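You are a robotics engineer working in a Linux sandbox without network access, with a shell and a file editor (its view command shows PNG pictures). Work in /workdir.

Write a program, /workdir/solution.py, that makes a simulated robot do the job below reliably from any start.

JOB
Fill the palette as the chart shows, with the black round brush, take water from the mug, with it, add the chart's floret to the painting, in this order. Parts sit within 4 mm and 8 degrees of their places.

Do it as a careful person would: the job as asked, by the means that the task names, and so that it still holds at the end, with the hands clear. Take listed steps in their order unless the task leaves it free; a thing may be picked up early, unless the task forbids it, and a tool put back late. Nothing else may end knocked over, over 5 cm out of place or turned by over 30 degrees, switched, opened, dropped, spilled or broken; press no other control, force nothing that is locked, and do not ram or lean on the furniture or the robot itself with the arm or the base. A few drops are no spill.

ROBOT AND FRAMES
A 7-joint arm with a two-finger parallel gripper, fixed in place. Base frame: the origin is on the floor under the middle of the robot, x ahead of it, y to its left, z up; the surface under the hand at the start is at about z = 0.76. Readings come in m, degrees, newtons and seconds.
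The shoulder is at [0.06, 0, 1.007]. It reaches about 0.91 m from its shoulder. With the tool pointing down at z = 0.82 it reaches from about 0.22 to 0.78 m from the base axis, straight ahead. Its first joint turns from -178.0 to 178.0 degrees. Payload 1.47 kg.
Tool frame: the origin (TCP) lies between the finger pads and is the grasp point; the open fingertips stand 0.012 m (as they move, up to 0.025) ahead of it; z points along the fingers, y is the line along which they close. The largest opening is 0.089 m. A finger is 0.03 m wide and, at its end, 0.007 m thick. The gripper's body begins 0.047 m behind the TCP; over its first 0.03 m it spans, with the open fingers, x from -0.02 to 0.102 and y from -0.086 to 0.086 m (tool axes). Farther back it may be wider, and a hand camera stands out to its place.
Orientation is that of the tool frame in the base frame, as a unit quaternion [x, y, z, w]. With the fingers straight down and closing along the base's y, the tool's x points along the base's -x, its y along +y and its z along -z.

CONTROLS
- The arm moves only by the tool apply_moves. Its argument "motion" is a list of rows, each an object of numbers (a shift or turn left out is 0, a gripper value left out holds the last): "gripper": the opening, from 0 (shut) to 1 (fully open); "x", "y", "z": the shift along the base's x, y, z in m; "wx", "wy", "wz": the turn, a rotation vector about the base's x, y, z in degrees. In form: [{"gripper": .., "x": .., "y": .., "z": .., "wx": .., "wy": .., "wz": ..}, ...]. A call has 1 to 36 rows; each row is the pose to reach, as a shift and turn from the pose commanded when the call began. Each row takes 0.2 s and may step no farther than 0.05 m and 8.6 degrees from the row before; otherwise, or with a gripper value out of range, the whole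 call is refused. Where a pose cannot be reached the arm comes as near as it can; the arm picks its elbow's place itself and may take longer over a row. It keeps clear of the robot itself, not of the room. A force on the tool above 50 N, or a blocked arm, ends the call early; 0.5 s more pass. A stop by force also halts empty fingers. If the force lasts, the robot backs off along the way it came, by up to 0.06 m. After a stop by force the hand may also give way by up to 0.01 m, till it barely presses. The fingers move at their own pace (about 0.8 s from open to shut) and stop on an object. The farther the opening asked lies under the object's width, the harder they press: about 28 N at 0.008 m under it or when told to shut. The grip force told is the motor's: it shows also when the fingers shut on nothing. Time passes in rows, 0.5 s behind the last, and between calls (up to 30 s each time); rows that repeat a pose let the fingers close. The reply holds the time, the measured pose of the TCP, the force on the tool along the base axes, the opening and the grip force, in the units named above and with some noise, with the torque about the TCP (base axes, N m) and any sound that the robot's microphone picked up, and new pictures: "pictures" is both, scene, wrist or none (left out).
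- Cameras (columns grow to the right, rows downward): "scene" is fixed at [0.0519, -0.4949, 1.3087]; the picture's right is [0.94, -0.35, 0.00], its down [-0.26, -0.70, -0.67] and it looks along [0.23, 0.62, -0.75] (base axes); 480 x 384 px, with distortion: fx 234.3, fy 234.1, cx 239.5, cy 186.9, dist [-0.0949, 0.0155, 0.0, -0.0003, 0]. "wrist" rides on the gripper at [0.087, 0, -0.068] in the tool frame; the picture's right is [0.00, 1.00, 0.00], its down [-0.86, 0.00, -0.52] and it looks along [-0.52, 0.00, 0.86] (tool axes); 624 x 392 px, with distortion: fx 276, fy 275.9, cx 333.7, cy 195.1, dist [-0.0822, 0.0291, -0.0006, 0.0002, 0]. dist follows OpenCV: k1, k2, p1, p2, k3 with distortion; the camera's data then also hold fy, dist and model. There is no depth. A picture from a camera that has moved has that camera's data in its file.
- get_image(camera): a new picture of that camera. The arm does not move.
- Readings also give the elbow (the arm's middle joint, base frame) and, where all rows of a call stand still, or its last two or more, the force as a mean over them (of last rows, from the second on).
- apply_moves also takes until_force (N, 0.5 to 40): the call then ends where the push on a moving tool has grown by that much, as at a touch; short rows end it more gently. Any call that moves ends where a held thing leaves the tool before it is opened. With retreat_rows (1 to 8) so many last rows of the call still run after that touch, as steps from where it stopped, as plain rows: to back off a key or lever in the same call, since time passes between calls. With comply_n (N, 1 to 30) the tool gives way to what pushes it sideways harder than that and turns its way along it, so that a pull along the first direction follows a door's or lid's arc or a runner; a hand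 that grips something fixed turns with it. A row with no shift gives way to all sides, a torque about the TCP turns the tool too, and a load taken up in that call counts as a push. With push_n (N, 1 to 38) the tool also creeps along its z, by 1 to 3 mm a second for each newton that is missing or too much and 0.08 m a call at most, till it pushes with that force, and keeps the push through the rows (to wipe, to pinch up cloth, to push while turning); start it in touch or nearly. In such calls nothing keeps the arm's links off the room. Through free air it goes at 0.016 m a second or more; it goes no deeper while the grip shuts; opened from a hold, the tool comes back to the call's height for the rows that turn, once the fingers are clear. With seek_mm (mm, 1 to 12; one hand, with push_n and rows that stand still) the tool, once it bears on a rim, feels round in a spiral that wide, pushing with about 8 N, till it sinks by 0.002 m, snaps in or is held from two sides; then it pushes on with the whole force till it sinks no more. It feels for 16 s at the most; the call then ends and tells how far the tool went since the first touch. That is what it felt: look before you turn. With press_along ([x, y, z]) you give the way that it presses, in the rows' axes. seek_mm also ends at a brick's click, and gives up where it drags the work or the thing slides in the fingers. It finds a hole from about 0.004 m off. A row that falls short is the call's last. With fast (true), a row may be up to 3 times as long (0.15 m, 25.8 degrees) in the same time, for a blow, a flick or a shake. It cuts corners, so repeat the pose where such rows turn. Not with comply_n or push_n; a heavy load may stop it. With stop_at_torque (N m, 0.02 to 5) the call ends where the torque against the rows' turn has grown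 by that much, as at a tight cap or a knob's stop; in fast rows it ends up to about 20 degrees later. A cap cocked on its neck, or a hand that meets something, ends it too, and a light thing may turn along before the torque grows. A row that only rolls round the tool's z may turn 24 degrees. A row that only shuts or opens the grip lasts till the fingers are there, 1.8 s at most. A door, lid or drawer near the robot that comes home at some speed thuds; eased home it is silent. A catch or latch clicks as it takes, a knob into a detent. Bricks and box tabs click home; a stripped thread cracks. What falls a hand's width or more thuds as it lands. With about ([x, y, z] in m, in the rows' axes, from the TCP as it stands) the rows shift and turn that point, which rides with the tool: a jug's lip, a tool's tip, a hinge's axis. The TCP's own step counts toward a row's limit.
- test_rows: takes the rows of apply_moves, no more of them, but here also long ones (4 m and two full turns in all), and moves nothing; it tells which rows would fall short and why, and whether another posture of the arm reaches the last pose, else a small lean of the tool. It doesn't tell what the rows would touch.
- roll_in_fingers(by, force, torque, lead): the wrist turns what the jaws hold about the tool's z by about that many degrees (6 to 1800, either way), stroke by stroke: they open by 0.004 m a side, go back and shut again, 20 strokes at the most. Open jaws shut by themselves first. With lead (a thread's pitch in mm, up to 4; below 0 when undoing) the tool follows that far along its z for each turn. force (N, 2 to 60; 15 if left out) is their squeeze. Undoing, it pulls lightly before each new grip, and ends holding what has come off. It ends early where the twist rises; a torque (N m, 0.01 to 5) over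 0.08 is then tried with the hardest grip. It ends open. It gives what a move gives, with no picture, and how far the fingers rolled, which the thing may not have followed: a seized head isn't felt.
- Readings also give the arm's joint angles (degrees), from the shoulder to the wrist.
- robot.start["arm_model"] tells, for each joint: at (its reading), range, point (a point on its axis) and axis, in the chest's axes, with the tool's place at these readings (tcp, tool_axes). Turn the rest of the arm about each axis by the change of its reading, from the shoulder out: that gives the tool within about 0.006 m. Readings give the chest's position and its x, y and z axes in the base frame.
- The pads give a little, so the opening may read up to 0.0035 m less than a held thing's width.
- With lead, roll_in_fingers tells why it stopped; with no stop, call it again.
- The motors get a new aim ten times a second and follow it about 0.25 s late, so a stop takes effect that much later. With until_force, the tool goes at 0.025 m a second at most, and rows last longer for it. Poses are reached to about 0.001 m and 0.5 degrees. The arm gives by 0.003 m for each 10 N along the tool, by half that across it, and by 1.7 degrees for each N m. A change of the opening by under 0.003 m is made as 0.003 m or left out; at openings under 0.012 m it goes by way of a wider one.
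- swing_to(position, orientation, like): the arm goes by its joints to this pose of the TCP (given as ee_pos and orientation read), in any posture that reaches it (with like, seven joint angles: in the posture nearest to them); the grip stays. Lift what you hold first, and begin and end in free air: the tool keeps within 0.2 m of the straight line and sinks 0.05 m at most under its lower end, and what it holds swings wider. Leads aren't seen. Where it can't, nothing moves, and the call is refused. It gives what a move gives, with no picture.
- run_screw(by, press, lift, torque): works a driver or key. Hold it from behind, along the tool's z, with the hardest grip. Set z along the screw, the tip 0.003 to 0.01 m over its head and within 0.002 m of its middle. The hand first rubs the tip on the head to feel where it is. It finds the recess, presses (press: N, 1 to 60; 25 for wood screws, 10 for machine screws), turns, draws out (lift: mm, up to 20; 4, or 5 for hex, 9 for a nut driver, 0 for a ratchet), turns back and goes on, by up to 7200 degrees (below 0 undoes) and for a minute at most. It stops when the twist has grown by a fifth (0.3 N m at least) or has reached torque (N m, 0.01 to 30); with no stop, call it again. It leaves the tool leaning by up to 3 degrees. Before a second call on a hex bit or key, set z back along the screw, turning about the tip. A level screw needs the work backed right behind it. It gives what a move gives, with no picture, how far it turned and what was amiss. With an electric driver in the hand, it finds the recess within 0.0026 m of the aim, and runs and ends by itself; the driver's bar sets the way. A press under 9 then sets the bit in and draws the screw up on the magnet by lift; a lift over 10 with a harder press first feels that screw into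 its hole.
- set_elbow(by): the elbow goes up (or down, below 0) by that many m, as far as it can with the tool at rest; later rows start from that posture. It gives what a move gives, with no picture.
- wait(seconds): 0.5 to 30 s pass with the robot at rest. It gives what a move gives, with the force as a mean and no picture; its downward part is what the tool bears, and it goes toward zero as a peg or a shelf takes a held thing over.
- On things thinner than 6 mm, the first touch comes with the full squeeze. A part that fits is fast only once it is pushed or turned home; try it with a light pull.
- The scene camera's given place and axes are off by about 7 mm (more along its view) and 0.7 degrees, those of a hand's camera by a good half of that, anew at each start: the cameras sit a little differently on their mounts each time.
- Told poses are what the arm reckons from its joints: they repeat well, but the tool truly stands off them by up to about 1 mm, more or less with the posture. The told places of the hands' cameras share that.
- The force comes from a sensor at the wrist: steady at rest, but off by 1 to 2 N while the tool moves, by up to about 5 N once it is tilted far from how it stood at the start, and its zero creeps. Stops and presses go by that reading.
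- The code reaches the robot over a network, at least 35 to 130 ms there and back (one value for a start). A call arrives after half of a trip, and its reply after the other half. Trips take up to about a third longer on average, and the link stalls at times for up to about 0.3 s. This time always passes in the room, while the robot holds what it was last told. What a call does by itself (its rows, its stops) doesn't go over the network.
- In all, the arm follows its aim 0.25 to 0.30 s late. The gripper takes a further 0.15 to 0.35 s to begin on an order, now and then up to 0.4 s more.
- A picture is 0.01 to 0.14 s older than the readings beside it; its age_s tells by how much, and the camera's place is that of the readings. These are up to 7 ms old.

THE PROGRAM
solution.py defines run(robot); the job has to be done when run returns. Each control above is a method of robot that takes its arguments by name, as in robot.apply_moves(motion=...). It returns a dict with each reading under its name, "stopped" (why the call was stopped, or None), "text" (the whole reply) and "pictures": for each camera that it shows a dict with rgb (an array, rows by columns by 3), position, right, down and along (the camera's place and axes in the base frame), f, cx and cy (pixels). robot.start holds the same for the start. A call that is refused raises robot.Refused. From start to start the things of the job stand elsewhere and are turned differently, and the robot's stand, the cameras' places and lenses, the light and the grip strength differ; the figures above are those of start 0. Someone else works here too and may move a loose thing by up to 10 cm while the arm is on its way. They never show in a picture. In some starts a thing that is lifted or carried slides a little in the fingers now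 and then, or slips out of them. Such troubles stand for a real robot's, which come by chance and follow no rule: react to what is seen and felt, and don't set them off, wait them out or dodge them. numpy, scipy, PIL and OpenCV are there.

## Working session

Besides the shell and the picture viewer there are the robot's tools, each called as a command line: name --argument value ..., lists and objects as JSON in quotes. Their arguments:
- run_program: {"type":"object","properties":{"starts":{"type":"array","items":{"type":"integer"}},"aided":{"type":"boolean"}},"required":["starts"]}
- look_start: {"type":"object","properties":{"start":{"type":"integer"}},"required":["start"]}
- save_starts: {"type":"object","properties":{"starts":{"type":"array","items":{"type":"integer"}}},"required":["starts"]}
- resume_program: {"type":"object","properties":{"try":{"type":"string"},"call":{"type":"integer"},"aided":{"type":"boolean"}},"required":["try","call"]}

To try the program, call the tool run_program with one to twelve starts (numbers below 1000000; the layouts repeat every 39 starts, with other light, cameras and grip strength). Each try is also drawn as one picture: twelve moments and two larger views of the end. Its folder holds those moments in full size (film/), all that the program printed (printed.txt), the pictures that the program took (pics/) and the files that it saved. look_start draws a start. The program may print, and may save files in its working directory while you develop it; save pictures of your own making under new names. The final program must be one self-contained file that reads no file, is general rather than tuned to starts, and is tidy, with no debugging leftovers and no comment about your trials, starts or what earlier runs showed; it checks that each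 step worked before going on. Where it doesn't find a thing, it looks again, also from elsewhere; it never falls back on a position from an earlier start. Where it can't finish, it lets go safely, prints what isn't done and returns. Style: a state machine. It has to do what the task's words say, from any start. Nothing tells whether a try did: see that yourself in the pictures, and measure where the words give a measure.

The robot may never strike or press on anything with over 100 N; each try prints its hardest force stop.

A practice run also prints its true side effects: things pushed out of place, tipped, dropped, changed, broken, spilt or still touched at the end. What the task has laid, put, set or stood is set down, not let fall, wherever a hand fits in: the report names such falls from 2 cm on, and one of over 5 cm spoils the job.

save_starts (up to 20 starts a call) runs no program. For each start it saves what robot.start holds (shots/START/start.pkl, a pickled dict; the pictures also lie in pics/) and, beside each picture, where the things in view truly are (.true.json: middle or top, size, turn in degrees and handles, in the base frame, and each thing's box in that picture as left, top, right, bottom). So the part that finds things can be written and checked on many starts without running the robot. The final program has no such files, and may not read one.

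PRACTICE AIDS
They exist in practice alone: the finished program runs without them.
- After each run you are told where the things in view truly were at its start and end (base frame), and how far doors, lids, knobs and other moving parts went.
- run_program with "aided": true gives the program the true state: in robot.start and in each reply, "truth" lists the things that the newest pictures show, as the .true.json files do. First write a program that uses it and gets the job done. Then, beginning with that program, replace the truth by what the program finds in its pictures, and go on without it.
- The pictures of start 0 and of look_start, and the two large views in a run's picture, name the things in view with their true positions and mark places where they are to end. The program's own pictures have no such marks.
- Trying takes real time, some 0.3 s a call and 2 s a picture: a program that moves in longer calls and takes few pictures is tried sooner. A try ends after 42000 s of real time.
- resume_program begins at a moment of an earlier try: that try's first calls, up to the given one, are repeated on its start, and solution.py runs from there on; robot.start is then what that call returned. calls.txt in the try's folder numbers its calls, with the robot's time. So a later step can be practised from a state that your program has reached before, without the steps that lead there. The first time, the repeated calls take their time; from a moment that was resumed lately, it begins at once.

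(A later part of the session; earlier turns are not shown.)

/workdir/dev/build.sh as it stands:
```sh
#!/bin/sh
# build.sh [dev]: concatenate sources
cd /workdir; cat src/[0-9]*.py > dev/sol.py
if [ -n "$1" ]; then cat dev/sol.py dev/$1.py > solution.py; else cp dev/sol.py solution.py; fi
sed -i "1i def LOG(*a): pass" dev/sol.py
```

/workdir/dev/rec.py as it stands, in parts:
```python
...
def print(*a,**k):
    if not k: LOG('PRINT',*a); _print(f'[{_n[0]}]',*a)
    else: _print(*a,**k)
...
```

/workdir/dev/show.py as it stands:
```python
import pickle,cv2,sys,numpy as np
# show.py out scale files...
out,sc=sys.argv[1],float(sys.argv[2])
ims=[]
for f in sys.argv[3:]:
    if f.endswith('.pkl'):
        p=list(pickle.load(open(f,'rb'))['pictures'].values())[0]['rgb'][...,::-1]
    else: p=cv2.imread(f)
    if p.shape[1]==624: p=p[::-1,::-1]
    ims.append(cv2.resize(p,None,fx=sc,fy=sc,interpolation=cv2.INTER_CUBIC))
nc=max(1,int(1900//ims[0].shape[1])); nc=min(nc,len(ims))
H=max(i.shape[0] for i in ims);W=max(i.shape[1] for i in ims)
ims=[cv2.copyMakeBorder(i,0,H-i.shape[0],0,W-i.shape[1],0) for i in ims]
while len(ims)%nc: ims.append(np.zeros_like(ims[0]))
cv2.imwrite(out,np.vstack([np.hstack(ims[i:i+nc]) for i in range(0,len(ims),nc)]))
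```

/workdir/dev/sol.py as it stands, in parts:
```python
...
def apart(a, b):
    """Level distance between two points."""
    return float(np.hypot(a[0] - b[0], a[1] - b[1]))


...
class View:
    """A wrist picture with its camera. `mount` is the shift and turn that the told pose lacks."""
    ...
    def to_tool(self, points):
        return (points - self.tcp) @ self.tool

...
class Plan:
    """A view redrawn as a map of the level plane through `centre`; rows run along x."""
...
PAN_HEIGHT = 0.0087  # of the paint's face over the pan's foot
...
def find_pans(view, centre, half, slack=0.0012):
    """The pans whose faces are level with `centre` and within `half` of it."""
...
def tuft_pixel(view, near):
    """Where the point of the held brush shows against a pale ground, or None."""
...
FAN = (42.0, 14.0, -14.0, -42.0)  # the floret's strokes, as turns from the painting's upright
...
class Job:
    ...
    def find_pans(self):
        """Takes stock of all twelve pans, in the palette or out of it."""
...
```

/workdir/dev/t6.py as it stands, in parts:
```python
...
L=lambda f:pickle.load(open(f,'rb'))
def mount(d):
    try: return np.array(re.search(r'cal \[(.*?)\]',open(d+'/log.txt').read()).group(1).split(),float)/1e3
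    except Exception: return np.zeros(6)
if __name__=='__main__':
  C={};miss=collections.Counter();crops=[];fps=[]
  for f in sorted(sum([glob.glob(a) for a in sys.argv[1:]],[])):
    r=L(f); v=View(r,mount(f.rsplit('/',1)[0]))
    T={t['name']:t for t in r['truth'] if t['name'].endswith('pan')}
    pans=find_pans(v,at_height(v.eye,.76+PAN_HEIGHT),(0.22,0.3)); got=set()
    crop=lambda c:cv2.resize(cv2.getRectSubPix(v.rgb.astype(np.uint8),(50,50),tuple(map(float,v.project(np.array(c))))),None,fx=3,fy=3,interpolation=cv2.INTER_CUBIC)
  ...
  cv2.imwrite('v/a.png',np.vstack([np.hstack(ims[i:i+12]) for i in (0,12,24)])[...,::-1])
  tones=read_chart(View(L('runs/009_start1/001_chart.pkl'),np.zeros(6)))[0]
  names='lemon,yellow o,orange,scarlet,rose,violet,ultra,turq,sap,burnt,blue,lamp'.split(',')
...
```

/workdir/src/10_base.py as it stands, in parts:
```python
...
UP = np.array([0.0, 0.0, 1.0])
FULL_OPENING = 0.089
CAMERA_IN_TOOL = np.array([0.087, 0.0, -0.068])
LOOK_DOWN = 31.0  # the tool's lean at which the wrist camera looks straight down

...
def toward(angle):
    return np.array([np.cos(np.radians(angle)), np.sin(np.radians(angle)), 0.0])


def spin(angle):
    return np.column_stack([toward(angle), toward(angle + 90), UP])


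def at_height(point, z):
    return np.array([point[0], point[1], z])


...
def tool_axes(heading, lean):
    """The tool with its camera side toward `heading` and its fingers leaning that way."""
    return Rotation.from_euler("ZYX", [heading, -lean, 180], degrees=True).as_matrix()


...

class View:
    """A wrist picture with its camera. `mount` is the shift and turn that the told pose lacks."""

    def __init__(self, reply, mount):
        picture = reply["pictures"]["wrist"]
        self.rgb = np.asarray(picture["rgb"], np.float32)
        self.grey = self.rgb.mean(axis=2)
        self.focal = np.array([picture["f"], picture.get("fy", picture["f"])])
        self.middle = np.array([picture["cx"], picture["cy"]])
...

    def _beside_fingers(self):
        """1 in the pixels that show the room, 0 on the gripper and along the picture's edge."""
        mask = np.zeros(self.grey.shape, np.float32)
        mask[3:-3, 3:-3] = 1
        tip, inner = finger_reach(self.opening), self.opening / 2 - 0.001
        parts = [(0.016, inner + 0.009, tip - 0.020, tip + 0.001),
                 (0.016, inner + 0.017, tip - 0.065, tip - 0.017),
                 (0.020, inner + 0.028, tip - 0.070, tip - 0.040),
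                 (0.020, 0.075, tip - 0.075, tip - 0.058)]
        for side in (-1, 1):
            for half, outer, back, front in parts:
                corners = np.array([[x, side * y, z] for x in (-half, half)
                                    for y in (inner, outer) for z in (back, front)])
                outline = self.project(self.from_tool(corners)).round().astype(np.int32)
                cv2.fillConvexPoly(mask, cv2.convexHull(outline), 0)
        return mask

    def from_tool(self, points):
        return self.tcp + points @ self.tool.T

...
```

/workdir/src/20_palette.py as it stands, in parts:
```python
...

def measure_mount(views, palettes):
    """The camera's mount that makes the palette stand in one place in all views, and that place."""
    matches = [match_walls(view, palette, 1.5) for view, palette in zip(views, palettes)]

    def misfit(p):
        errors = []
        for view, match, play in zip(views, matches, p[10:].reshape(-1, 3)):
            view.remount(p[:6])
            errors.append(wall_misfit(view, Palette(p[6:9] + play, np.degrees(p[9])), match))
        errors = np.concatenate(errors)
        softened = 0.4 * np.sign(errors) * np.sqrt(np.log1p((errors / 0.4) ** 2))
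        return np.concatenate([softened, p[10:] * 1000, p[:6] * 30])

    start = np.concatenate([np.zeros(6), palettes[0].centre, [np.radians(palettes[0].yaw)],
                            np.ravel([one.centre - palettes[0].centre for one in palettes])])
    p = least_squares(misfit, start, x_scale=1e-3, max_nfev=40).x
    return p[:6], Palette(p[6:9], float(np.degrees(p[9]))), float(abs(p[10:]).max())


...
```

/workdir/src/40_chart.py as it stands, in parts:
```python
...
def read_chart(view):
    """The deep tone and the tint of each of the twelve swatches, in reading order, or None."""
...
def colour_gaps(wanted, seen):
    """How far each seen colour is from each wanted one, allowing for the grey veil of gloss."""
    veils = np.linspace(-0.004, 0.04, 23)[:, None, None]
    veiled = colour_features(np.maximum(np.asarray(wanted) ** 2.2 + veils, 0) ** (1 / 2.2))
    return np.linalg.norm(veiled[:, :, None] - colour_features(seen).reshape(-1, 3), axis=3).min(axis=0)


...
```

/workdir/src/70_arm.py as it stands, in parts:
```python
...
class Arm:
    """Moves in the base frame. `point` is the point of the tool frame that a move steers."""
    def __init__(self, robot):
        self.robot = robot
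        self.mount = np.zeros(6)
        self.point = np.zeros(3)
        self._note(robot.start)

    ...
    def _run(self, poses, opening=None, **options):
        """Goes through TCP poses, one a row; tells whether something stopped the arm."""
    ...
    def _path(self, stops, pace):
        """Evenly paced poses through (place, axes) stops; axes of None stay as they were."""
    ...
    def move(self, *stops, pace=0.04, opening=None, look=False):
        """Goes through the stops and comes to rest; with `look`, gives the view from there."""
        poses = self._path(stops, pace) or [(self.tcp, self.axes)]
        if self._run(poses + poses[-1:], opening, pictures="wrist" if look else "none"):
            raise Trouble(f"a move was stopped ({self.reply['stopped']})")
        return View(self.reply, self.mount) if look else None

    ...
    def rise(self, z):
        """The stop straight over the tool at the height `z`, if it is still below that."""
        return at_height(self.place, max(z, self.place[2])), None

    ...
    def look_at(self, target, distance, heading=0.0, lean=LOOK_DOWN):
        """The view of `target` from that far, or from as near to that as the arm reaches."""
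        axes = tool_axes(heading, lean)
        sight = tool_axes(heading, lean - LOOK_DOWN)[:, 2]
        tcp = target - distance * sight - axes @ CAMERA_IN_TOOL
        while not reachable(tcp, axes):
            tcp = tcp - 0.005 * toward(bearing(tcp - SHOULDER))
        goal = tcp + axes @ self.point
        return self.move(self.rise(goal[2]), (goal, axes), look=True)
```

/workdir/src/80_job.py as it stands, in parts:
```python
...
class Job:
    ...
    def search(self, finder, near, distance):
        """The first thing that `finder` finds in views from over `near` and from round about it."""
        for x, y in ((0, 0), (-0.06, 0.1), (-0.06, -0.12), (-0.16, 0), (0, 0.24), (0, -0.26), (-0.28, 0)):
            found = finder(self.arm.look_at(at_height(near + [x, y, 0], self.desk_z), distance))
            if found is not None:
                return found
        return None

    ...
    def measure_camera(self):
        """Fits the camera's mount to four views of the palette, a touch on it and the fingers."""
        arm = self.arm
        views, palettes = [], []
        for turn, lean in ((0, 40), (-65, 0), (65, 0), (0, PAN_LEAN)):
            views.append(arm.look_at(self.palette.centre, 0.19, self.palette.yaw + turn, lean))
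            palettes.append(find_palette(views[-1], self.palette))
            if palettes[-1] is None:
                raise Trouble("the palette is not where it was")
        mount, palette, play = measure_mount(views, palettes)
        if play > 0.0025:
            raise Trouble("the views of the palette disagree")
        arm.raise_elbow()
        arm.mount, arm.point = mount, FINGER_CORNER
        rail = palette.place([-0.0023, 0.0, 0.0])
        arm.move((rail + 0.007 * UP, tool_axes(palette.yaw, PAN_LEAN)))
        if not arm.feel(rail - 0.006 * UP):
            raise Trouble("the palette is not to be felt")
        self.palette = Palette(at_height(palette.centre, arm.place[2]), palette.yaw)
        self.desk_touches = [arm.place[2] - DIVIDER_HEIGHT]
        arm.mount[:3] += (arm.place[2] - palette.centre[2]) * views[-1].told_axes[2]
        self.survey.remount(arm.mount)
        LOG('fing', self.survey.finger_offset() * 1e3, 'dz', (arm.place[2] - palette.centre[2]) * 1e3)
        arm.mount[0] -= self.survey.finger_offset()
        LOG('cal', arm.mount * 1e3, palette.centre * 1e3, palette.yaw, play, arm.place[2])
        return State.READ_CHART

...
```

View /workdir/v/a.png

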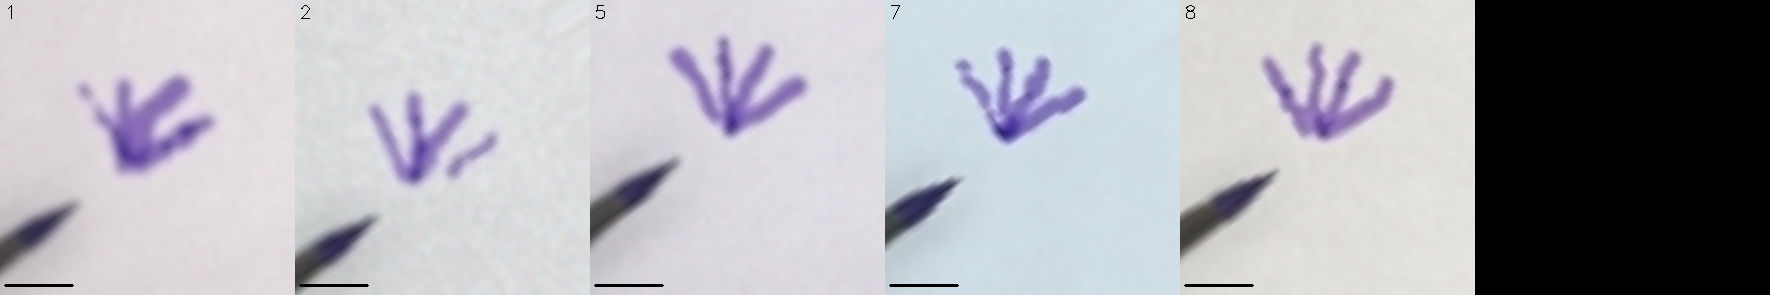

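```bash
cd /workdir && cat > dev/t14.py <<'E'
from t6 import *
d='runs/014_start7'
for f in sorted(glob.glob(d+'/0[67]*.pkl'))[:18]:
    r=L(f); v=View(r,mount(d)); p=r['pictures']['wrist']
    rel=Rotation.from_matrix(v.tool.T@v.told_axes)
    if 'R0' not in globals(): R0=rel; print(r['orientation'],r['ee_pos'],p['position'],p['along'],r['joint angles'], list(r), list(p))
    print(f[-20:-4],v.to_tool(v.told_eye)*1e3,(rel*R0.inv()).as_rotvec(degrees=True),tuft_pixel(v,[330,50]))
E
python3 dev/t14.py; grep -h "  g " runs/014_start2/log.txt runs/014_start7/log.txt | cut -c1-60; grep -n "beg" runs/014_start2/log.txt; grep "sheet\|cal" runs/014_start2/log.txt | cut -c1-150
```

```text
[0.995, -0.098, 0.0, 0.002] [0.5249, -0.0203, 0.8921] [ 0.61  -0.038  0.96 ] [-0.507  0.096 -0.857] [122.1, -7.9, -123.3, 124.6, -8.8, 51.3, 15.3] ['stopped', 'text', 't', 'ee_pos', 'orientation', 'contact_force', 'ft_torque', 'opening', 'grip_force', 'joint angles', 'elbow', "joints allow a turn about the tool's z of", 'chest position', 'chest axes', 'truth', 'pictures'] ['position', 'right', 'down', 'along', 'f', 'cx', 'cy', 'fy', 'dist', 'model', 'age_s', 'rgb']
7/060_gauge_tuft [ 86.592   0.793 -68.163] [0. 0. 0.] [329.893  55.584]
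7/061_gauge_tuft [ 86.828   0.441 -68.265] [-0.005  0.023 -0.012] [329.87   53.371]
/062_plan_floret [ 86.644   0.584 -68.221] [-0.037 -0.008 -0.045] [329.301  57.327]
063_paint_stroke [ 85.826   0.697 -67.967] [-0.051 -0.039  0.004] [329.537  55.747]
7/064_gauge_tuft [ 86.726   0.404 -67.945] [-0.043 -0.03   0.008] [329.589  56.05 ]
7/065_gauge_tuft [ 86.566   0.811 -68.246] [-0.017 -0.032  0.083] [329.433  56.254]
7/066_gauge_tuft [ 86.681   1.014 -68.125] [ 0.088 -0.084  0.078] [329.748  55.833]
7/067_gauge_tuft [ 86.752   0.845 -68.31 ] [-0.042  0.073  0.103] [329.868  55.566]
7/068_gauge_tuft [ 86.517   0.687 -68.409] [-0.049  0.086  0.066] [330.103  55.428]
7/069_gauge_tuft [ 86.661   0.684 -68.21 ] [-0.039  0.076  0.112] [330.154  55.568]
7/070_gauge_tuft [ 86.929   0.882 -68.211] [0.033 0.049 0.081] [330.239  55.822]
7/071_gauge_tuft [ 86.387   0.842 -68.11 ] [-0.038  0.083  0.112] [330.177  55.65 ]
7/072_gauge_tuft [ 86.709   0.897 -68.036] [-0.097  0.009  0.075] [330.139  55.551]
7/073_gauge_tuft [ 86.79    0.851 -68.337] [-0.072  0.     0.082] [330.352  55.348]
7/074_gauge_tuft [ 86.573   0.915 -68.216] [-0.004 -0.021  0.028] [330.328  53.34 ]
/075_plan_floret [ 86.481   0.674 -68.238] [-0.097  0.013  0.146] [330.078  57.305]
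076_paint_stroke [ 86.027   0.446 -68.041] [ 0.02  -0.038  0.078] [330.679  55.489]
077_paint_stroke [ 86.275   0.522 -68.429] [-0.091  0.003  0.018] [330.816  55.379]
[61,179]   g 10.82 [338.46  58.29]
[62,180]   g 4.32 [338.65  58.47]
[63,181]   g 3.42 [338.92  53.55]
[59,173]   g 10.6 [329.92  55.23]
[60,174]   g 4.12 [329.89  55.58]
[61,175]   g 3.22 [329.87  53.37]
[66,180]   g 11.09 [329.75  55.83]
[67,181]   g 4.16 [329.87  55.57]
[68,182]   g 3.06 [330.1   55.43]
[69,183]   g 2.26 [330.15  55.57]
[70,184]   g 1.73 [330.24  55.82]
[71,185]   g 0.96 [330.18  55.65]
[72,186]   g 0.21 [330.14  55.55]
[73,187]   g -1.2 [330.35  55.35]
[74,188]   g -1.37 [330.33  53.34]
113:[65,184] beg [ 1.23 -0.28  0.52]
117:[67,189] beg [-0.1   0.37 -0.23]
121:[69,194] beg [0.47 0.17 1.17]
125:[71,199] beg [ 0.26  0.76 -0.21]
[5,11] cal [-1.05 -2.54 -0.14  1.   -2.68 -5.47] [523.81 153.59 766.39] -10.98747321372627 0.00019505492359232158 0.7655731163381564
[49,156] sheet [749.56 146.7  769.07] -14.0 [714.56 167.7  769.07] 0.04780167361086848
[64,182] sheet [748.39 146.7  769.89] -14.0 [716.39 162.7  769.07] 0.051739368030085844
```

```bash
cd /workdir
grep "stroke" runs/014_start2/log.txt runs/014_start1/log.txt | cut -d: -f2
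python3 - <<'E'
s=open('/workdir/src/10_base.py').read()
a=s.index('class View'); b=s.index('    def _beside_fingers')
s=s[:a]+'''def told_mount(reply):
    """The wrist camera's place and rotation vector in the tool frame, as the robot tells them."""
    picture, tool = reply["pictures"]["wrist"], Rotation.from_quat(reply["orientation"])
    axes = Rotation.from_matrix(np.column_stack([picture["right"], picture["down"], picture["along"]]))
    return np.append(tool.inv().apply(np.subtract(picture["position"], reply["ee_pos"])),
                     (tool.inv() * axes).as_rotvec())


class View:
    """A wrist picture with its camera, which sits at `mount` on the tool."""

    def __init__(self, reply, mount):
        picture = reply["pictures"]["wrist"]
        self.rgb = np.asarray(picture["rgb"], np.float32)
        self.grey = self.rgb.mean(axis=2)
        self.focal = np.array([picture["f"], picture.get("fy", picture["f"])])
        self.middle = np.array([picture["cx"], picture["cy"]])
        self.dist = np.array(picture.get("dist", np.zeros(5)), float)
        self.tcp = np.array(reply["ee_pos"], float)
        self.tool = Rotation.from_quat(reply["orientation"]).as_matrix()
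        self.opening = reply["opening"]
        self.remount(mount)
        self.clear = self._beside_fingers()

    def remount(self, mount):
        self.eye = self.from_tool(mount[:3])
        self.axes = self.tool @ Rotation.from_rotvec(mount[3:]).as_matrix()

'''+s[b:]
s=s.replace('CAMERA_IN_TOOL = np.array([0.087, 0.0, -0.068])\n','')
open('/workdir/src/10_base.py','w').write(s)
s=open('/workdir/src/20_palette.py').read()
s=s.replace('def measure_mount(views, palettes):','def measure_mount(views, palettes, mount):').replace('view.remount(p[:6])','view.remount(mount + p[:6])').replace('return p[:6], Palette','return mount + p[:6], Palette')
open('/workdir/src/20_palette.py','w').write(s)
s=open('/workdir/src/70_arm.py').read()
s=s.replace('self.mount = np.zeros(6)','self.mount = told_mount(robot.start)').replace('axes @ CAMERA_IN_TOOL','axes @ self.mount[:3]')
open('/workdir/src/70_arm.py','w').write(s)
s=open('/workdir/src/80_job.py').read()
s=s.replace('measure_mount(views, palettes)','measure_mount(views, palettes, arm.mount)').replace('views[-1].told_axes[2]','arm.axes[2]').replace('arm.mount[0] -= self','arm.mount[1] -= self')
open('/workdir/src/80_job.py','w').write(s)
s=open('/workdir/dev/t6.py').read()
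a=s.index('def mount'); b=s.index("if __name__")
s=s[:a]+'''def mount(d):
    try: m=np.array(re.search(r'cal \\[(.*?)\\]',open(d+'/log.txt').read()).group(1).split(),float)/1e3
    except Exception: m=np.zeros(6)
    if m[0]>.05: return m
    t=np.mean([told_mount(L(f)) for f in sorted(glob.glob(d+'/*.pkl'))[:8]],axis=0); R=Rotation.from_rotvec(t[3:])
    return np.r_[t[:3]+R.apply(m[:3]),(R*Rotation.from_rotvec(m[3:])).as_rotvec()]
import functools; mount=functools.lru_cache(mount)
def V(f): return View(L(f),mount(f.rsplit('/',1)[0]))
'''+s[b:].replace("View(L('runs/009_start1/001_chart.pkl'),np.zeros(6))","V('runs/009_start1/001_chart.pkl')")
open('/workdir/dev/t6.py','w').write(s)
E
cat > dev/exp1.py <<'E'

import pickle
def LOG(*a): pass
np.set_printoptions(suppress=True,precision=1,linewidth=170)
def run(robot):
    log=open('log.txt','w')
    arm=Arm(robot); tip=np.array([.0733,0,.1307]); arm.point=tip
    cmd=[arm.tcp.copy(),arm.axes.copy()]
    def go(stops,pace,track=True,hold=1):
        if track: m=arm.tcp,arm.axes; arm.tcp,arm.axes=cmd
        poses=arm._path(stops,pace); poses+=poses[-1:]*hold
        assert len(poses)<=36
        cmd[:]=[cmd[0]+poses[-1][0]-arm.tcp, poses[-1][1]@arm.axes.T@cmd[1]]
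        arm._run(poses)
        return (arm.place-stops[-1][0])*1e3
    Y=-14; C=np.array([.7496,.1467,.76989]); ax=tool_axes(Y,0)
    for i,(track,pace,turn) in enumerate([(1,.0012,0),(1,.003,0),(1,.006,0),(0,.003,0),(1,.003,1),(1,.0012,1),(1,.012,0),(1,.006,1)]):
        foot=C+spin(Y)@[-.07+.028*(i//3),.036-.036*(i%3),0]
        print(track,pace,turn,file=log)
        for a in FAN:
            yaw=Y+a; ax=tool_axes(Y+a*turn,0)
            P=lambda r,z:(foot+r*toward(yaw)+z*UP,ax)
            e0=go([(at_height(arm.place,.79),None),P(-.009,.03)],.03,track)
            e1=go([P(.03,.006),P(.018,.004)],.005,track)
            e2=go([P(.012,-.002),P(0,-.002),P(0,.005)],pace,track)
            print('  ',e0,e1,e2,arm.reply['joint angles'][:3],file=log,flush=True)
    arm.move(arm.rise(.82))
    arm.move((C+spin(Y)@[-.09,0,.04],tool_axes(Y,0)))
    for k,side in enumerate((-.075,.075)):
        arm.look_at(C+spin(Y)@[-.09,side,0],.23,Y)
        pickle.dump(arm.reply,open(f'{k}.pkl','wb'))
E
sh dev/build.sh exp1
```

```text
[66,187] stroke 0.014 [37.6, 22.5, -30.8, 100.1, 16.1, 55.7, -27.3]
[68,192] stroke 0.0145 [47.4, 23.6, -35.8, 100.1, 15.2, 55.5, 6.2]
[70,197] stroke 0.0145 [52.7, 31.8, -39.9, 90.1, 17.7, 61.5, 38.2]
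[72,202] stroke 0.014 [50.5, 44.3, -42.5, 71.6, 23.7, 72.1, 66.5]
[95,218] stroke 0.0135 [13.0, 29.5, -22.0, 87.8, 16.3, 60.5, -41.2]
[97,223] stroke 0.013000000000000001 [22.7, 26.7, -26.1, 93.3, 13.5, 57.0, -7.5]
[99,228] stroke 0.0175 [31.0, 31.4, -31.9, 87.7, 14.9, 60.2, 24.6]
[101,233] stroke 0.0165 [32.4, 43.3, -36.5, 70.4, 20.4, 70.6, 54.1]
```

resume_program --try "014_start2" --call 183

```text
start 2: the program crashed; ended at 529 s after 56 calls; force stops 0; side effects: none; picture: runs/015_start2/film.png
truly, at the start (base frame, m): lemon yellow paint pan middle [0.52, 0.323, 0.764], turned -82.0 degrees; yellow ochre paint pan middle [0.51, -0.083, 0.764], turned -98.0 degrees; orange paint pan middle [0.432, -0.079, 0.764], turned -103.0 degrees; scarlet paint pan middle [0.581, 0.358, 0.764], turned -80.0 degrees; rose paint pan middle [0.508, -0.005, 0.764], turned -70.0 degrees; violet paint pan middle [0.594, 0.309, 0.764], turned -110.0 degrees; ultramarine paint pan middle [0.571, -0.089, 0.764], turned -81.0 degrees; turquoise paint pan middle [0.461, 0.372, 0.764], turned -86.0 degrees; sap green paint pan middle [0.568, -0.005, 0.764], turned -99.0 degrees; burnt sienna paint pan middle [0.433, 0.316, 0.764], turned -59.0 degrees; blue grey paint pan middle [0.517, 0.369, 0.764], turned -86.0 degrees; lamp black paint pan middle [0.456, -0.034, 0.764], turned -95.0 degrees; black round brush middle [0.705, 0.094, 0.774], turned -57.0 degrees; marbled mug middle [0.723, -0.088, 0.812], turned -88.0 degrees; begun flower painting middle [0.75, 0.147, 0.769], its own corners [[0.678, 0.225, 0.769], [0.651, 0.109, 0.769], [0.821, 0.069, 0.769], [0.848, 0.185, 0.769]], 100% lying open; blotting cloth middle [0.538, -0.237, 0.763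], its own corners [[0.446, -0.158, 0.763], [0.458, -0.325, 0.763], [0.625, -0.314, 0.766], [0.613, -0.148, 0.763]], 100% lying open
truly, at the end (base frame, m): lemon yellow paint pan middle [0.563, 0.246, 0.766], turned -101.0 degrees; yellow ochre paint pan middle [0.557, 0.208, 0.766], turned -101.0 degrees; orange paint pan middle [0.55, 0.17, 0.766], turned -101.0 degrees; scarlet paint pan middle [0.542, 0.133, 0.766], turned -101.0 degrees; rose paint pan middle [0.534, 0.095, 0.766], turned -101.0 degrees; violet paint pan middle [0.528, 0.058, 0.766], turned -101.0 degrees; ultramarine paint pan middle [0.526, 0.253, 0.766], turned -101.0 degrees; turquoise paint pan middle [0.518, 0.216, 0.766], turned -101.0 degrees; sap green paint pan middle [0.511, 0.178, 0.766], turned -101.0 degrees; burnt sienna paint pan middle [0.504, 0.141, 0.766], turned -101.0 degrees; blue grey paint pan middle [0.496, 0.103, 0.766], turned -101.0 degrees; lamp black paint pan middle [0.49, 0.064, 0.766], turned -101.0 degrees; black round brush middle [0.62, 0.21, 0.921], turned -130.0 degrees; marbled mug middle [0.723, -0.088, 0.812], turned -88.0 degrees; begun flower painting middle [0.75, 0.147, 0.769], its own corners [[0.679, 0.225, 0.769], [0.651, 0.11, 0.769], [0.821, 0.069, 0.769], [0.849, 0.184, 0.769]], 100% lying open; brush tuft middle [0.672, 0.182, 0.84], turned to 0.1 degrees (shut 0.0, open 75.0)
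truly, parts that move: palette lid turns from 0 (shut) to 180 (open) degrees: 180 at the start, 180 to 180 on the way, 180 at the end; pad cover turns from 0 (shut) to 184 (open) degrees: -0 at the start, -0 to -0 on the way, -0 at the end; brush tuft turns from 0 (shut) to 75 (open) degrees: 0 at the start, 0 to 0.1 on the way, 0.1 at the end
Traceback (most recent call last):
  File "solution.py", line 1496, in run
    e1=go([P(.03,.006),P(.018,.004)],.005,track)
  File "solution.py", line 1486, in go
    arm._run(poses)
    ~~~~~~~~^^^^^^^
  File "solution.py", line 812, in _run
    self._note(self.robot.apply_moves(motion=rows, **options))
               ~~~~~~~~~~~~~~~~~~~~~~^^^^^^^^^^^^^^^^^^^^^^^^
Refused: row 21 steps farther than a row can; nothing moved
```

```bash
cd /workdir && cat runs/015_start2/log.txt; ls runs/015_start2/film | tail -3
```

```text
1 0.0012 0
   [1.3 0.7 0.5] [1.2 0.5 0.6] [0.8 0.4 0.7] [47.9, 32.4, -34.5]
   [0.6 0.3 0.1] [1.3 0.2 0.9] [0.8 0.2 0.4] [48.6, 32.6, -35.4]
   [0.9 0.3 0.8] [0.9 0.9 0.7] [0.5 0.5 0.6] [47.8, 32.3, -34.4]
   [1.3 0.6 0.5] [0.9 0.4 0.1] [1.1 0.6 0.3] [48.4, 32.6, -35.1]
1 0.003 0
   [ 0.5 -0.  -0. ] [ 1.3 -0.   0.6] [0.7 0.  0.6] [48.6, 28.8, -37.2]
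   [0.7 0.6 0.5] [0.5 0.2 0.5] [0.7 0.2 0.5] [47.9, 28.5, -36.2]
   [1.  0.5 0.8] [1.5 0.3 0.3] [0.9 0.6 0.5] [48.8, 28.9, -37.4]
   [0.7 0.6 0.2] [0.4 0.5 0.4] [1.5 0.3 0.3] [48.0, 28.7, -36.4]
1 0.006 0
   [0.7 0.5 0.1] [ 0.5  0.5 -0.1] [0.8 0.1 0.7] [48.4, 25.3, -39.1]
   [-0.1  0.1  0.2] [0.9 0.2 0.5] [ 1.5 -0.1  0.4] [47.5, 25.2, -38.0]
   [0.9 0.1 0.4] [ 0.5 -0.2 -0.1] [0.8 0.5 0.1] [48.4, 25.4, -39.1]
   [ 0.9 -0.3  0.6] [0.7 0.2 0.5] [1.1 0.1 0.4] [47.6, 25.2, -38.1]
0 0.003 0
   [-0.2  0.8 -0.3] [-0.  -0.8  0.2] [0.1 0.3 0.6] [44.6, 37.7, -34.9]
   [-0.5 -1.  -0.3] [0.4 0.  0.1] [-0.3  0.5 -0.1] [45.2, 37.7, -35.5]
   [ 0.3 -0.5  0.2] [ 0.   0.4 -0. ] [-0.5  0.4 -0.5] [44.5, 37.5, -34.5]
   [-0.2 -0.7  0.5] [0.5 0.3 0.5] [-0.7 -0.8 -0.2] [45.1, 37.6, -35.5]
1 0.003 1
   [-0.4  0.   1.2] [0.5 0.2 0.6] [0.3 0.4 0.8] [36.4, 30.7, -31.2]
   [-1.6  0.4  3.3] [0.6 0.2 0.5] [0.7 0.1 1.1] [42.9, 31.8, -35.4]
09_360s.png
10_447s.png
11_529s.png
```

```bash
cd /workdir && sed -i 's|poses\[-1\]\[1\]@arm.axes.T@cmd\[1\]\]|Rotation.from_matrix(poses[-1][1]@arm.axes.T@cmd[1]).as_matrix()]|' dev/exp1.py && python3 - <<'E'
s=open('/workdir/dev/exp1.py').read()
s=s.replace("        print(track,pace,turn,file=log)\n","""        print(track,pace,turn,file=log)
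        if i:
            A=tool_axes(-11,0); mug=np.array([.7225,-.072,.89]); face=np.array([.528,.058,.7700])
            go([(at_height(arm.place,.89),None),(mug,A),(mug+[.015,0,-.073],A),(mug,A)],.02)
            go([(at_height(face,.89),A),(face+.02*UP,A)],.03)
            go([(face + spin(-11) @ [x, 0, z], None) for x, z in ((0.007, 0.004), (0.004, -0.003), (-0.007, -0.003), (-0.007, 0.004))]*2,.004)
            go([(face+.03*UP,A)],.03)
""")
open('/workdir/dev/exp1.py','w').write(s)
E
sh dev/build.sh exp1
```

```text
(no output)
```

resume_program --try "014_start2" --call 183

```text
start 2: the program ran to its end; ended at 769 s after 128 calls; force stops 0; side effects: none; picture: runs/016_start2/film.png
truly, at the start (base frame, m): lemon yellow paint pan middle [0.52, 0.323, 0.764], turned -82.0 degrees; yellow ochre paint pan middle [0.51, -0.083, 0.764], turned -98.0 degrees; orange paint pan middle [0.432, -0.079, 0.764], turned -103.0 degrees; scarlet paint pan middle [0.581, 0.358, 0.764], turned -80.0 degrees; rose paint pan middle [0.508, -0.005, 0.764], turned -70.0 degrees; violet paint pan middle [0.594, 0.309, 0.764], turned -110.0 degrees; ultramarine paint pan middle [0.571, -0.089, 0.764], turned -81.0 degrees; turquoise paint pan middle [0.461, 0.372, 0.764], turned -86.0 degrees; sap green paint pan middle [0.568, -0.005, 0.764], turned -99.0 degrees; burnt sienna paint pan middle [0.433, 0.316, 0.764], turned -59.0 degrees; blue grey paint pan middle [0.517, 0.369, 0.764], turned -86.0 degrees; lamp black paint pan middle [0.456, -0.034, 0.764], turned -95.0 degrees; black round brush middle [0.705, 0.094, 0.774], turned -57.0 degrees; marbled mug middle [0.723, -0.088, 0.812], turned -88.0 degrees; begun flower painting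 middle [0.75, 0.147, 0.769], its own corners [[0.678, 0.225, 0.769], [0.651, 0.109, 0.769], [0.821, 0.069, 0.769], [0.848, 0.185, 0.769]], 100% lying open; blotting cloth middle [0.538, -0.237, 0.763], its own corners [[0.446, -0.158, 0.763], [0.458, -0.325, 0.763], [0.625, -0.314, 0.766], [0.613, -0.148, 0.763]], 100% lying open
truly, at the end (base frame, m): lemon yellow paint pan middle [0.563, 0.246, 0.766], turned -101.0 degrees; yellow ochre paint pan middle [0.557, 0.208, 0.766], turned -101.0 degrees; orange paint pan middle [0.55, 0.17, 0.766], turned -101.0 degrees; scarlet paint pan middle [0.542, 0.133, 0.766], turned -101.0 degrees; rose paint pan middle [0.534, 0.095, 0.766], turned -101.0 degrees; violet paint pan middle [0.528, 0.058, 0.766], turned -101.0 degrees; ultramarine paint pan middle [0.526, 0.253, 0.766], turned -101.0 degrees; turquoise paint pan middle [0.518, 0.216, 0.766], turned -101.0 degrees; sap green paint pan middle [0.511, 0.178, 0.766], turned -101.0 degrees; burnt sienna paint pan middle [0.504, 0.141, 0.766], turned -101.0 degrees; blue grey paint pan middle [0.496, 0.103, 0.766], turned -101.0 degrees; lamp black paint pan middle [0.49, 0.064, 0.766], turned -101.0 degrees; black round brush middle [0.673, 0.242, 0.865], turned -112.0 degrees; marbled mug middle [0.723, -0.088, 0.812], turned -88.0 degrees; begun flower painting middle [0.747, 0.152, 0.769], its own corners [[0.674, 0.229, 0.769], [0.649, 0.112, 0.769], [0.82, 0.075, 0.769], [0.845, 0.191, 0.769]], 100% lying open; brush tuft middle [0.761, 0.22, 0.824], turned to 0.1 degrees (shut 0.0, open 75.0)
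truly, parts that move: brush tuft turns from 0 (shut) to 75 (open) degrees: 0 at the start, -1 to 0.1 on the way, 0.1 at the end; palette lid turns from 0 (shut) to 180 (open) degrees: 180 at the start, 180 to 180 on the way, 180 at the end
```

```bash
cd /workdir && tail -20 runs/016_start2/log.txt | cut -c1-60; cat > dev/t15.py <<'E'
from t6 import *
ims=[]
for k in (0,1):
    v=View(L(f'{sys.argv[1]}/{k}.pkl'),mount('runs/014_start2'))
    p=Plan(v,np.array([.715,.155,.7697]),0.065,0.00015); im=p.rgb[::-1,::-1]; ims.append(np.clip(im*220/np.median(im),0,255).astype(np.uint8)[...,::-1])
cv2.imwrite('v/a.png',np.hstack(ims))
E
python3 dev/t15.py runs/016_start2
```

```text
1 0.003 1
   [1.7 1.2 0.8] [0.5 0.2 0.2] [ 0.1  0.3 -0.1] [29.5, 29.4,
   [0.5 0.7 0.5] [0.4 0.6 0.4] [1.  0.4 0.4] [34.7, 29.5, -2
   [ 0.8  0.3 -0.1] [0.9 0.1 0.7] [0.9 0.3 0.2] [39.6, 34.5,
   [ 0.5 -0.1  0.2] [-0.1 -0.4  0.6] [ 0.7 -0.5  0.2] [39.7,
1 0.0012 1
   [0.4 0.5 0.6] [0.8 0.2 0.8] [0.7 0.  0.7] [29.9, 26.5, -2
   [0.9 0.2 0.9] [0.5 0.3 0.6] [ 0.7 -0.2  0.9] [35.1, 26.6,
   [ 0.1  0.1 -0. ] [ 0.1 -0.1  0.2] [-0.2 -0.   0.3] [40.1,
   [ 0.1  0.  -0.1] [ 0.1 -0.7  0.3] [-0.2 -0.5  0.8] [42.1,
1 0.012 0
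   [-0.1 -0.3 -0.5] [-0.3 -0.2  0.9] [ 0.7 -0.5  0.3] [33.2,
   [-0.2 -0.3  0.2] [0.2 0.3 0.4] [ 0.2 -0.2  0.7] [32.8, 40
   [ 0.  -0.3  0.5] [-0.  -0.5  0.9] [ 0.7 -0.5 -0.3] [33.8,
   [ 0.1 -0.3  0.8] [-0.5 -0.  -0.2] [-0.2  0.2  0.9] [33.5,
1 0.006 1
   [ 0.2 -0.2  0.4] [0.3 0.1 0.5] [-0.2 -0.3  0.3] [25.1, 33
   [ 0.9 -0.3  1.5] [ 0.9 -0.3  1. ] [1.3 0.1 1.1] [30.4, 34
   [0.5 0.1 0.3] [ 0.6 -0.1  0.8] [ 1.  -0.2  0.9] [34.9, 39
   [ 0.  -0.7  0.7] [-0.1 -1.1  0.9] [ 0.  -1.4  1.1] [35.7,
```

View /workdir/v/a.png

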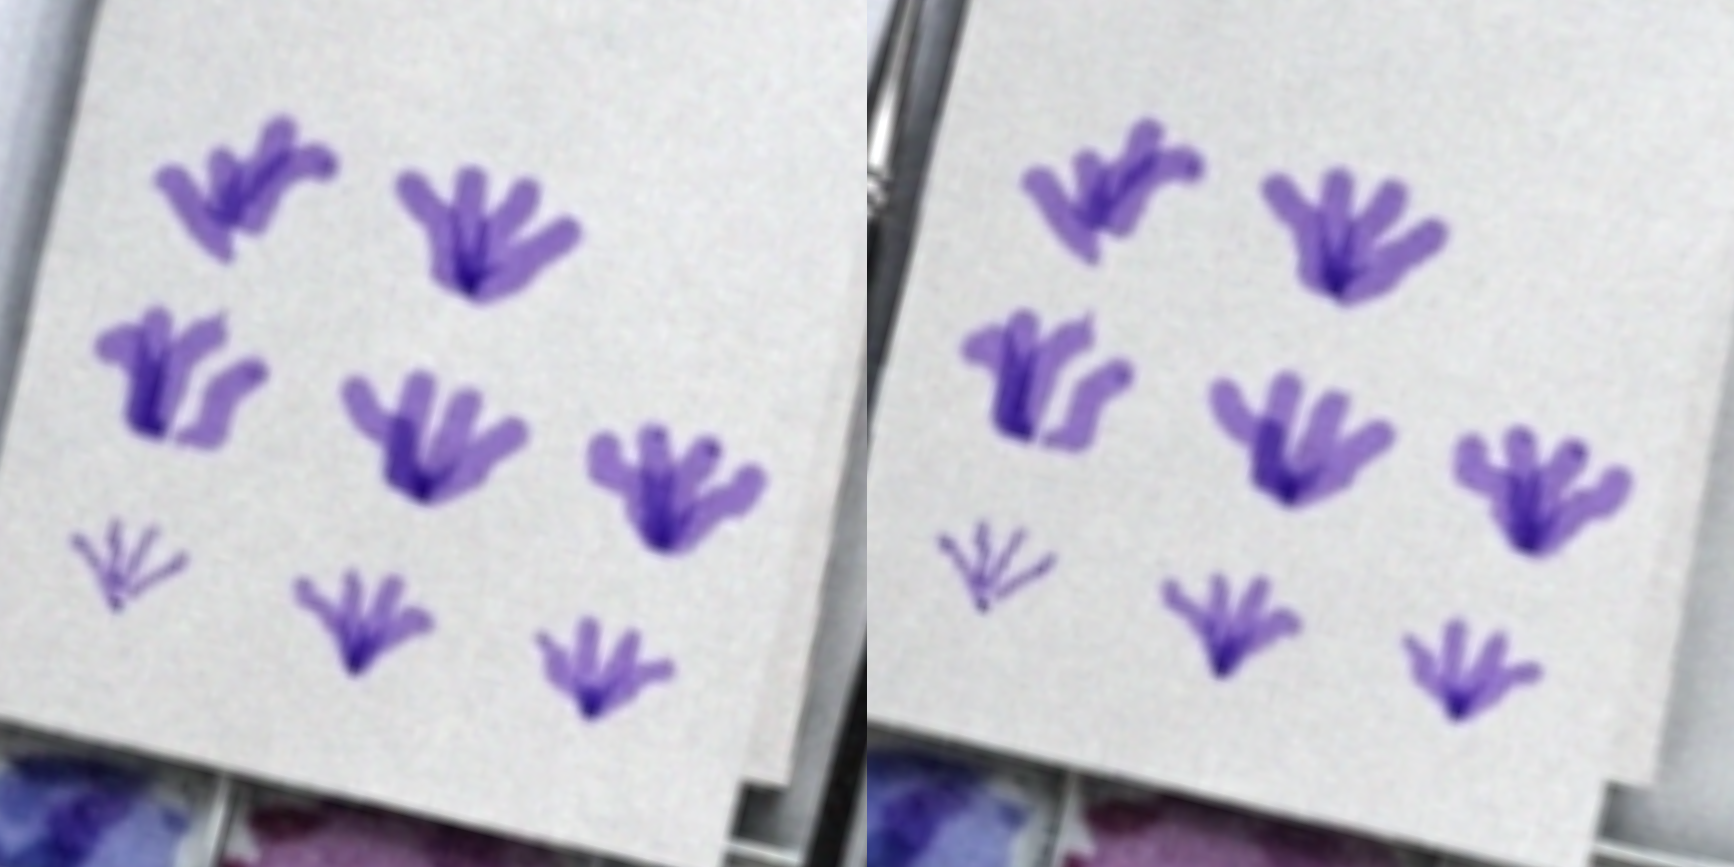

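```bash
cd /workdir
cat > dev/t16.py <<'E'
from t6 import *
ims=[]
for f in sorted(glob.glob('runs/014_start2/05[4]*.pkl')+glob.glob('runs/014_start2/06[1359]*.pkl')+glob.glob('runs/014_start2/073*.pkl'))+['runs/016_start2/0.pkl','runs/016_start2/1.pkl']:
    v=View(L(f),mount('runs/014_start2')); print(f[5:],tuft_pixel(v,[330,55]),v.opening)
    ims.append(cv2.resize((255*(v.rgb[45:260,315:365]/255)**.6).astype(np.uint8),None,fx=3.5,fy=3.5,interpolation=cv2.INTER_CUBIC)[...,::-1])
cv2.imwrite('v/a.png',np.hstack(ims))
E
python3 dev/t16.py
```

```text
014_start2/054_wet_brush.pkl [337.81   58.692] 0.0092
014_start2/061_gauge_tuft.pkl [338.381  58.436] 0.0088
014_start2/063_gauge_tuft.pkl [338.817  53.969] 0.0088
014_start2/065_paint_stroke.pkl [337.859  58.824] 0.0088
014_start2/069_paint_stroke.pkl [336.676  58.31 ] 0.0088
014_start2/073_put_brush_back.pkl [337.898  58.623] 0.0088
016_start2/0.pkl [337.841  61.911] 0.0088
016_start2/1.pkl [337.    103.505] 0.0088
```

View /workdir/v/a.png

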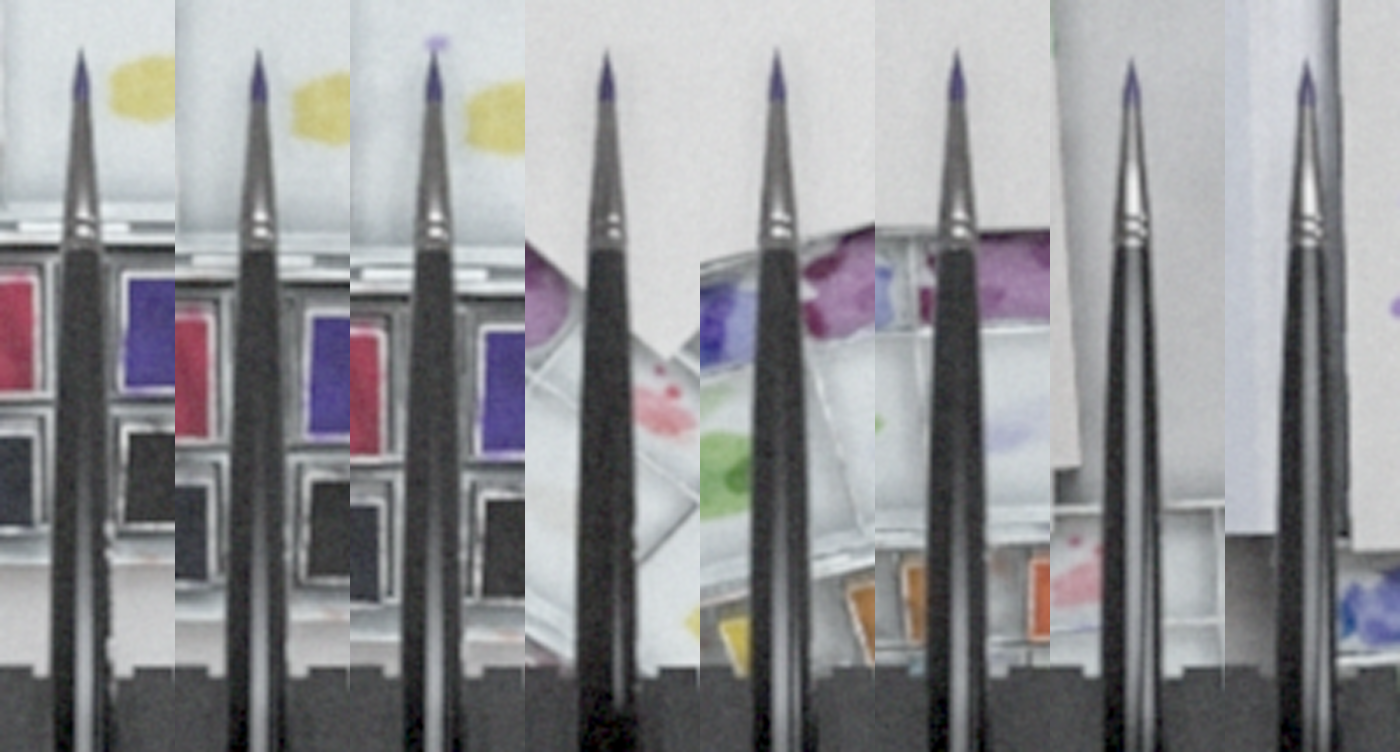

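```bash
cd /workdir && cat src/40_chart.py | sed -n '/def colour_gaps/,$p'; cat > dev/t17.py <<'E'
from t6 import *
for d,ns in (('runs/014_start6',(7,46,47)),('runs/014_start2',(7,75))):
  tones=read_chart(V(glob.glob(d+'/*read_chart.pkl')[0]))[0]
  for n in ns:
    f=glob.glob(f'{d}/{n:03d}_*.pkl')[0]; v=V(f); r=L(f)
    T={t['name']:t for t in r['truth'] if t['name'].endswith('pan')}
    pans=find_pans(v,at_height(v.eye,.76+PAN_HEIGHT),(0.22,0.3))
    names='lemon,yellow o,orange,scarlet,rose,violet,ultra,turq,sap,burnt,blue,lamp'.split(',')
    print(f[5:],len(pans),end=': ')
    for i,k in enumerate(names):
        c=[t['centre'] for m,t in T.items() if m.startswith(k)]
        q=[p for p in pans if c and apart(p.centre,c[0])<.01]
        if not q: print(k[:4],'--',end=' '); continue
        g=colour_gaps(tones,[q[0].colour])[:,0]; print(f'{g[i]:.2f}/{np.delete(g,i).min():.2f}',end=' ')
    print()
E
python3 dev/t17.py; grep "pans " runs/014_start2/log.txt | tail -15 | head -4;  python3 dev/show.py v/a.png 1.0 runs/014_start6/0{07,46}_*.pkl runs/014_start2/075*.pkl runs/014_start1/010*.pkl runs/014_start8/028*.pkl runs/014_start8/029*.pkl; grep -A8 "touch 6" runs/014_start8/log.txt | cut -c1-100 | head -3
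```

```text
def colour_gaps(wanted, seen):
    """How far each seen colour is from each wanted one, allowing for the grey veil of gloss."""
    veils = np.linspace(-0.004, 0.04, 23)[:, None, None]
    veiled = colour_features(np.maximum(np.asarray(wanted) ** 2.2 + veils, 0) ** (1 / 2.2))
    return np.linalg.norm(veiled[:, :, None] - colour_features(seen).reshape(-1, 3), axis=3).min(axis=0)


def pair_colours(wanted, seen):
    """For each wanted colour that is among the seen ones, the index of its match."""
    gaps = colour_gaps(wanted, seen)
    pairs = zip(*linear_sum_assignment(np.minimum(gaps, SAME_COLOUR) ** 2))
    return {int(one): int(match) for one, match in pairs if gaps[one, match] < SAME_COLOUR}


def violet_swatch(tints):
    """Violet holds more red than green, and more blue than red."""
    red, green, blue = np.log(tints).T
    return int(np.minimum(red - green, blue - red).argmax())


014_start6/007_find_pans.pkl 12: 0.13/0.44 0.04/0.19 0.10/0.29 0.07/0.35 0.08/0.19 0.06/0.16 0.03/0.08 0.03/0.43 0.07/0.22 0.08/0.30 0.03/0.14 0.01/0.13 
014_start6/046_find_pans.pkl 12: 0.17/0.46 0.18/0.24 0.26/0.40 0.21/0.24 0.24/0.32 0.05/0.11 0.08/0.20 0.18/0.32 0.19/0.31 0.21/0.12 0.04/0.09 0.02/0.11 
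014_start6/047_find_pans.pkl 12: 0.21/0.49 0.17/0.21 0.25/0.38 0.23/0.20 0.26/0.33 0.21/0.21 0.11/0.20 0.17/0.29 0.17/0.27 0.21/0.14 0.10/0.13 0.01/0.06 
014_start2/007_find_pans.pkl 12: 0.11/0.42 0.03/0.19 0.09/0.30 0.12/0.34 0.08/0.21 0.07/0.14 0.00/0.08 0.02/0.40 0.04/0.20 0.10/0.34 0.05/0.10 0.02/0.10 
014_start2/075_find_pans.pkl 12: 0.17/0.46 0.15/0.22 0.22/0.38 0.21/0.21 0.24/0.33 0.08/0.10 0.09/0.20 0.18/0.30 0.16/0.30 0.20/0.12 0.05/0.08 0.01/0.07 
[77,211] pans 3 12 11 [2, 3]
[78,212] pans 4 12 11 [2, 3]
[79,213] pans 5 12 11 [2, 3]
[80,214] pans 6 12 11 [2, 3]
[28,87] touch 6 27.31204692481448
[28,87] PRINT GRIP_PAN: the fingers do not get down beside the pan
[29,88] share 0.74
```

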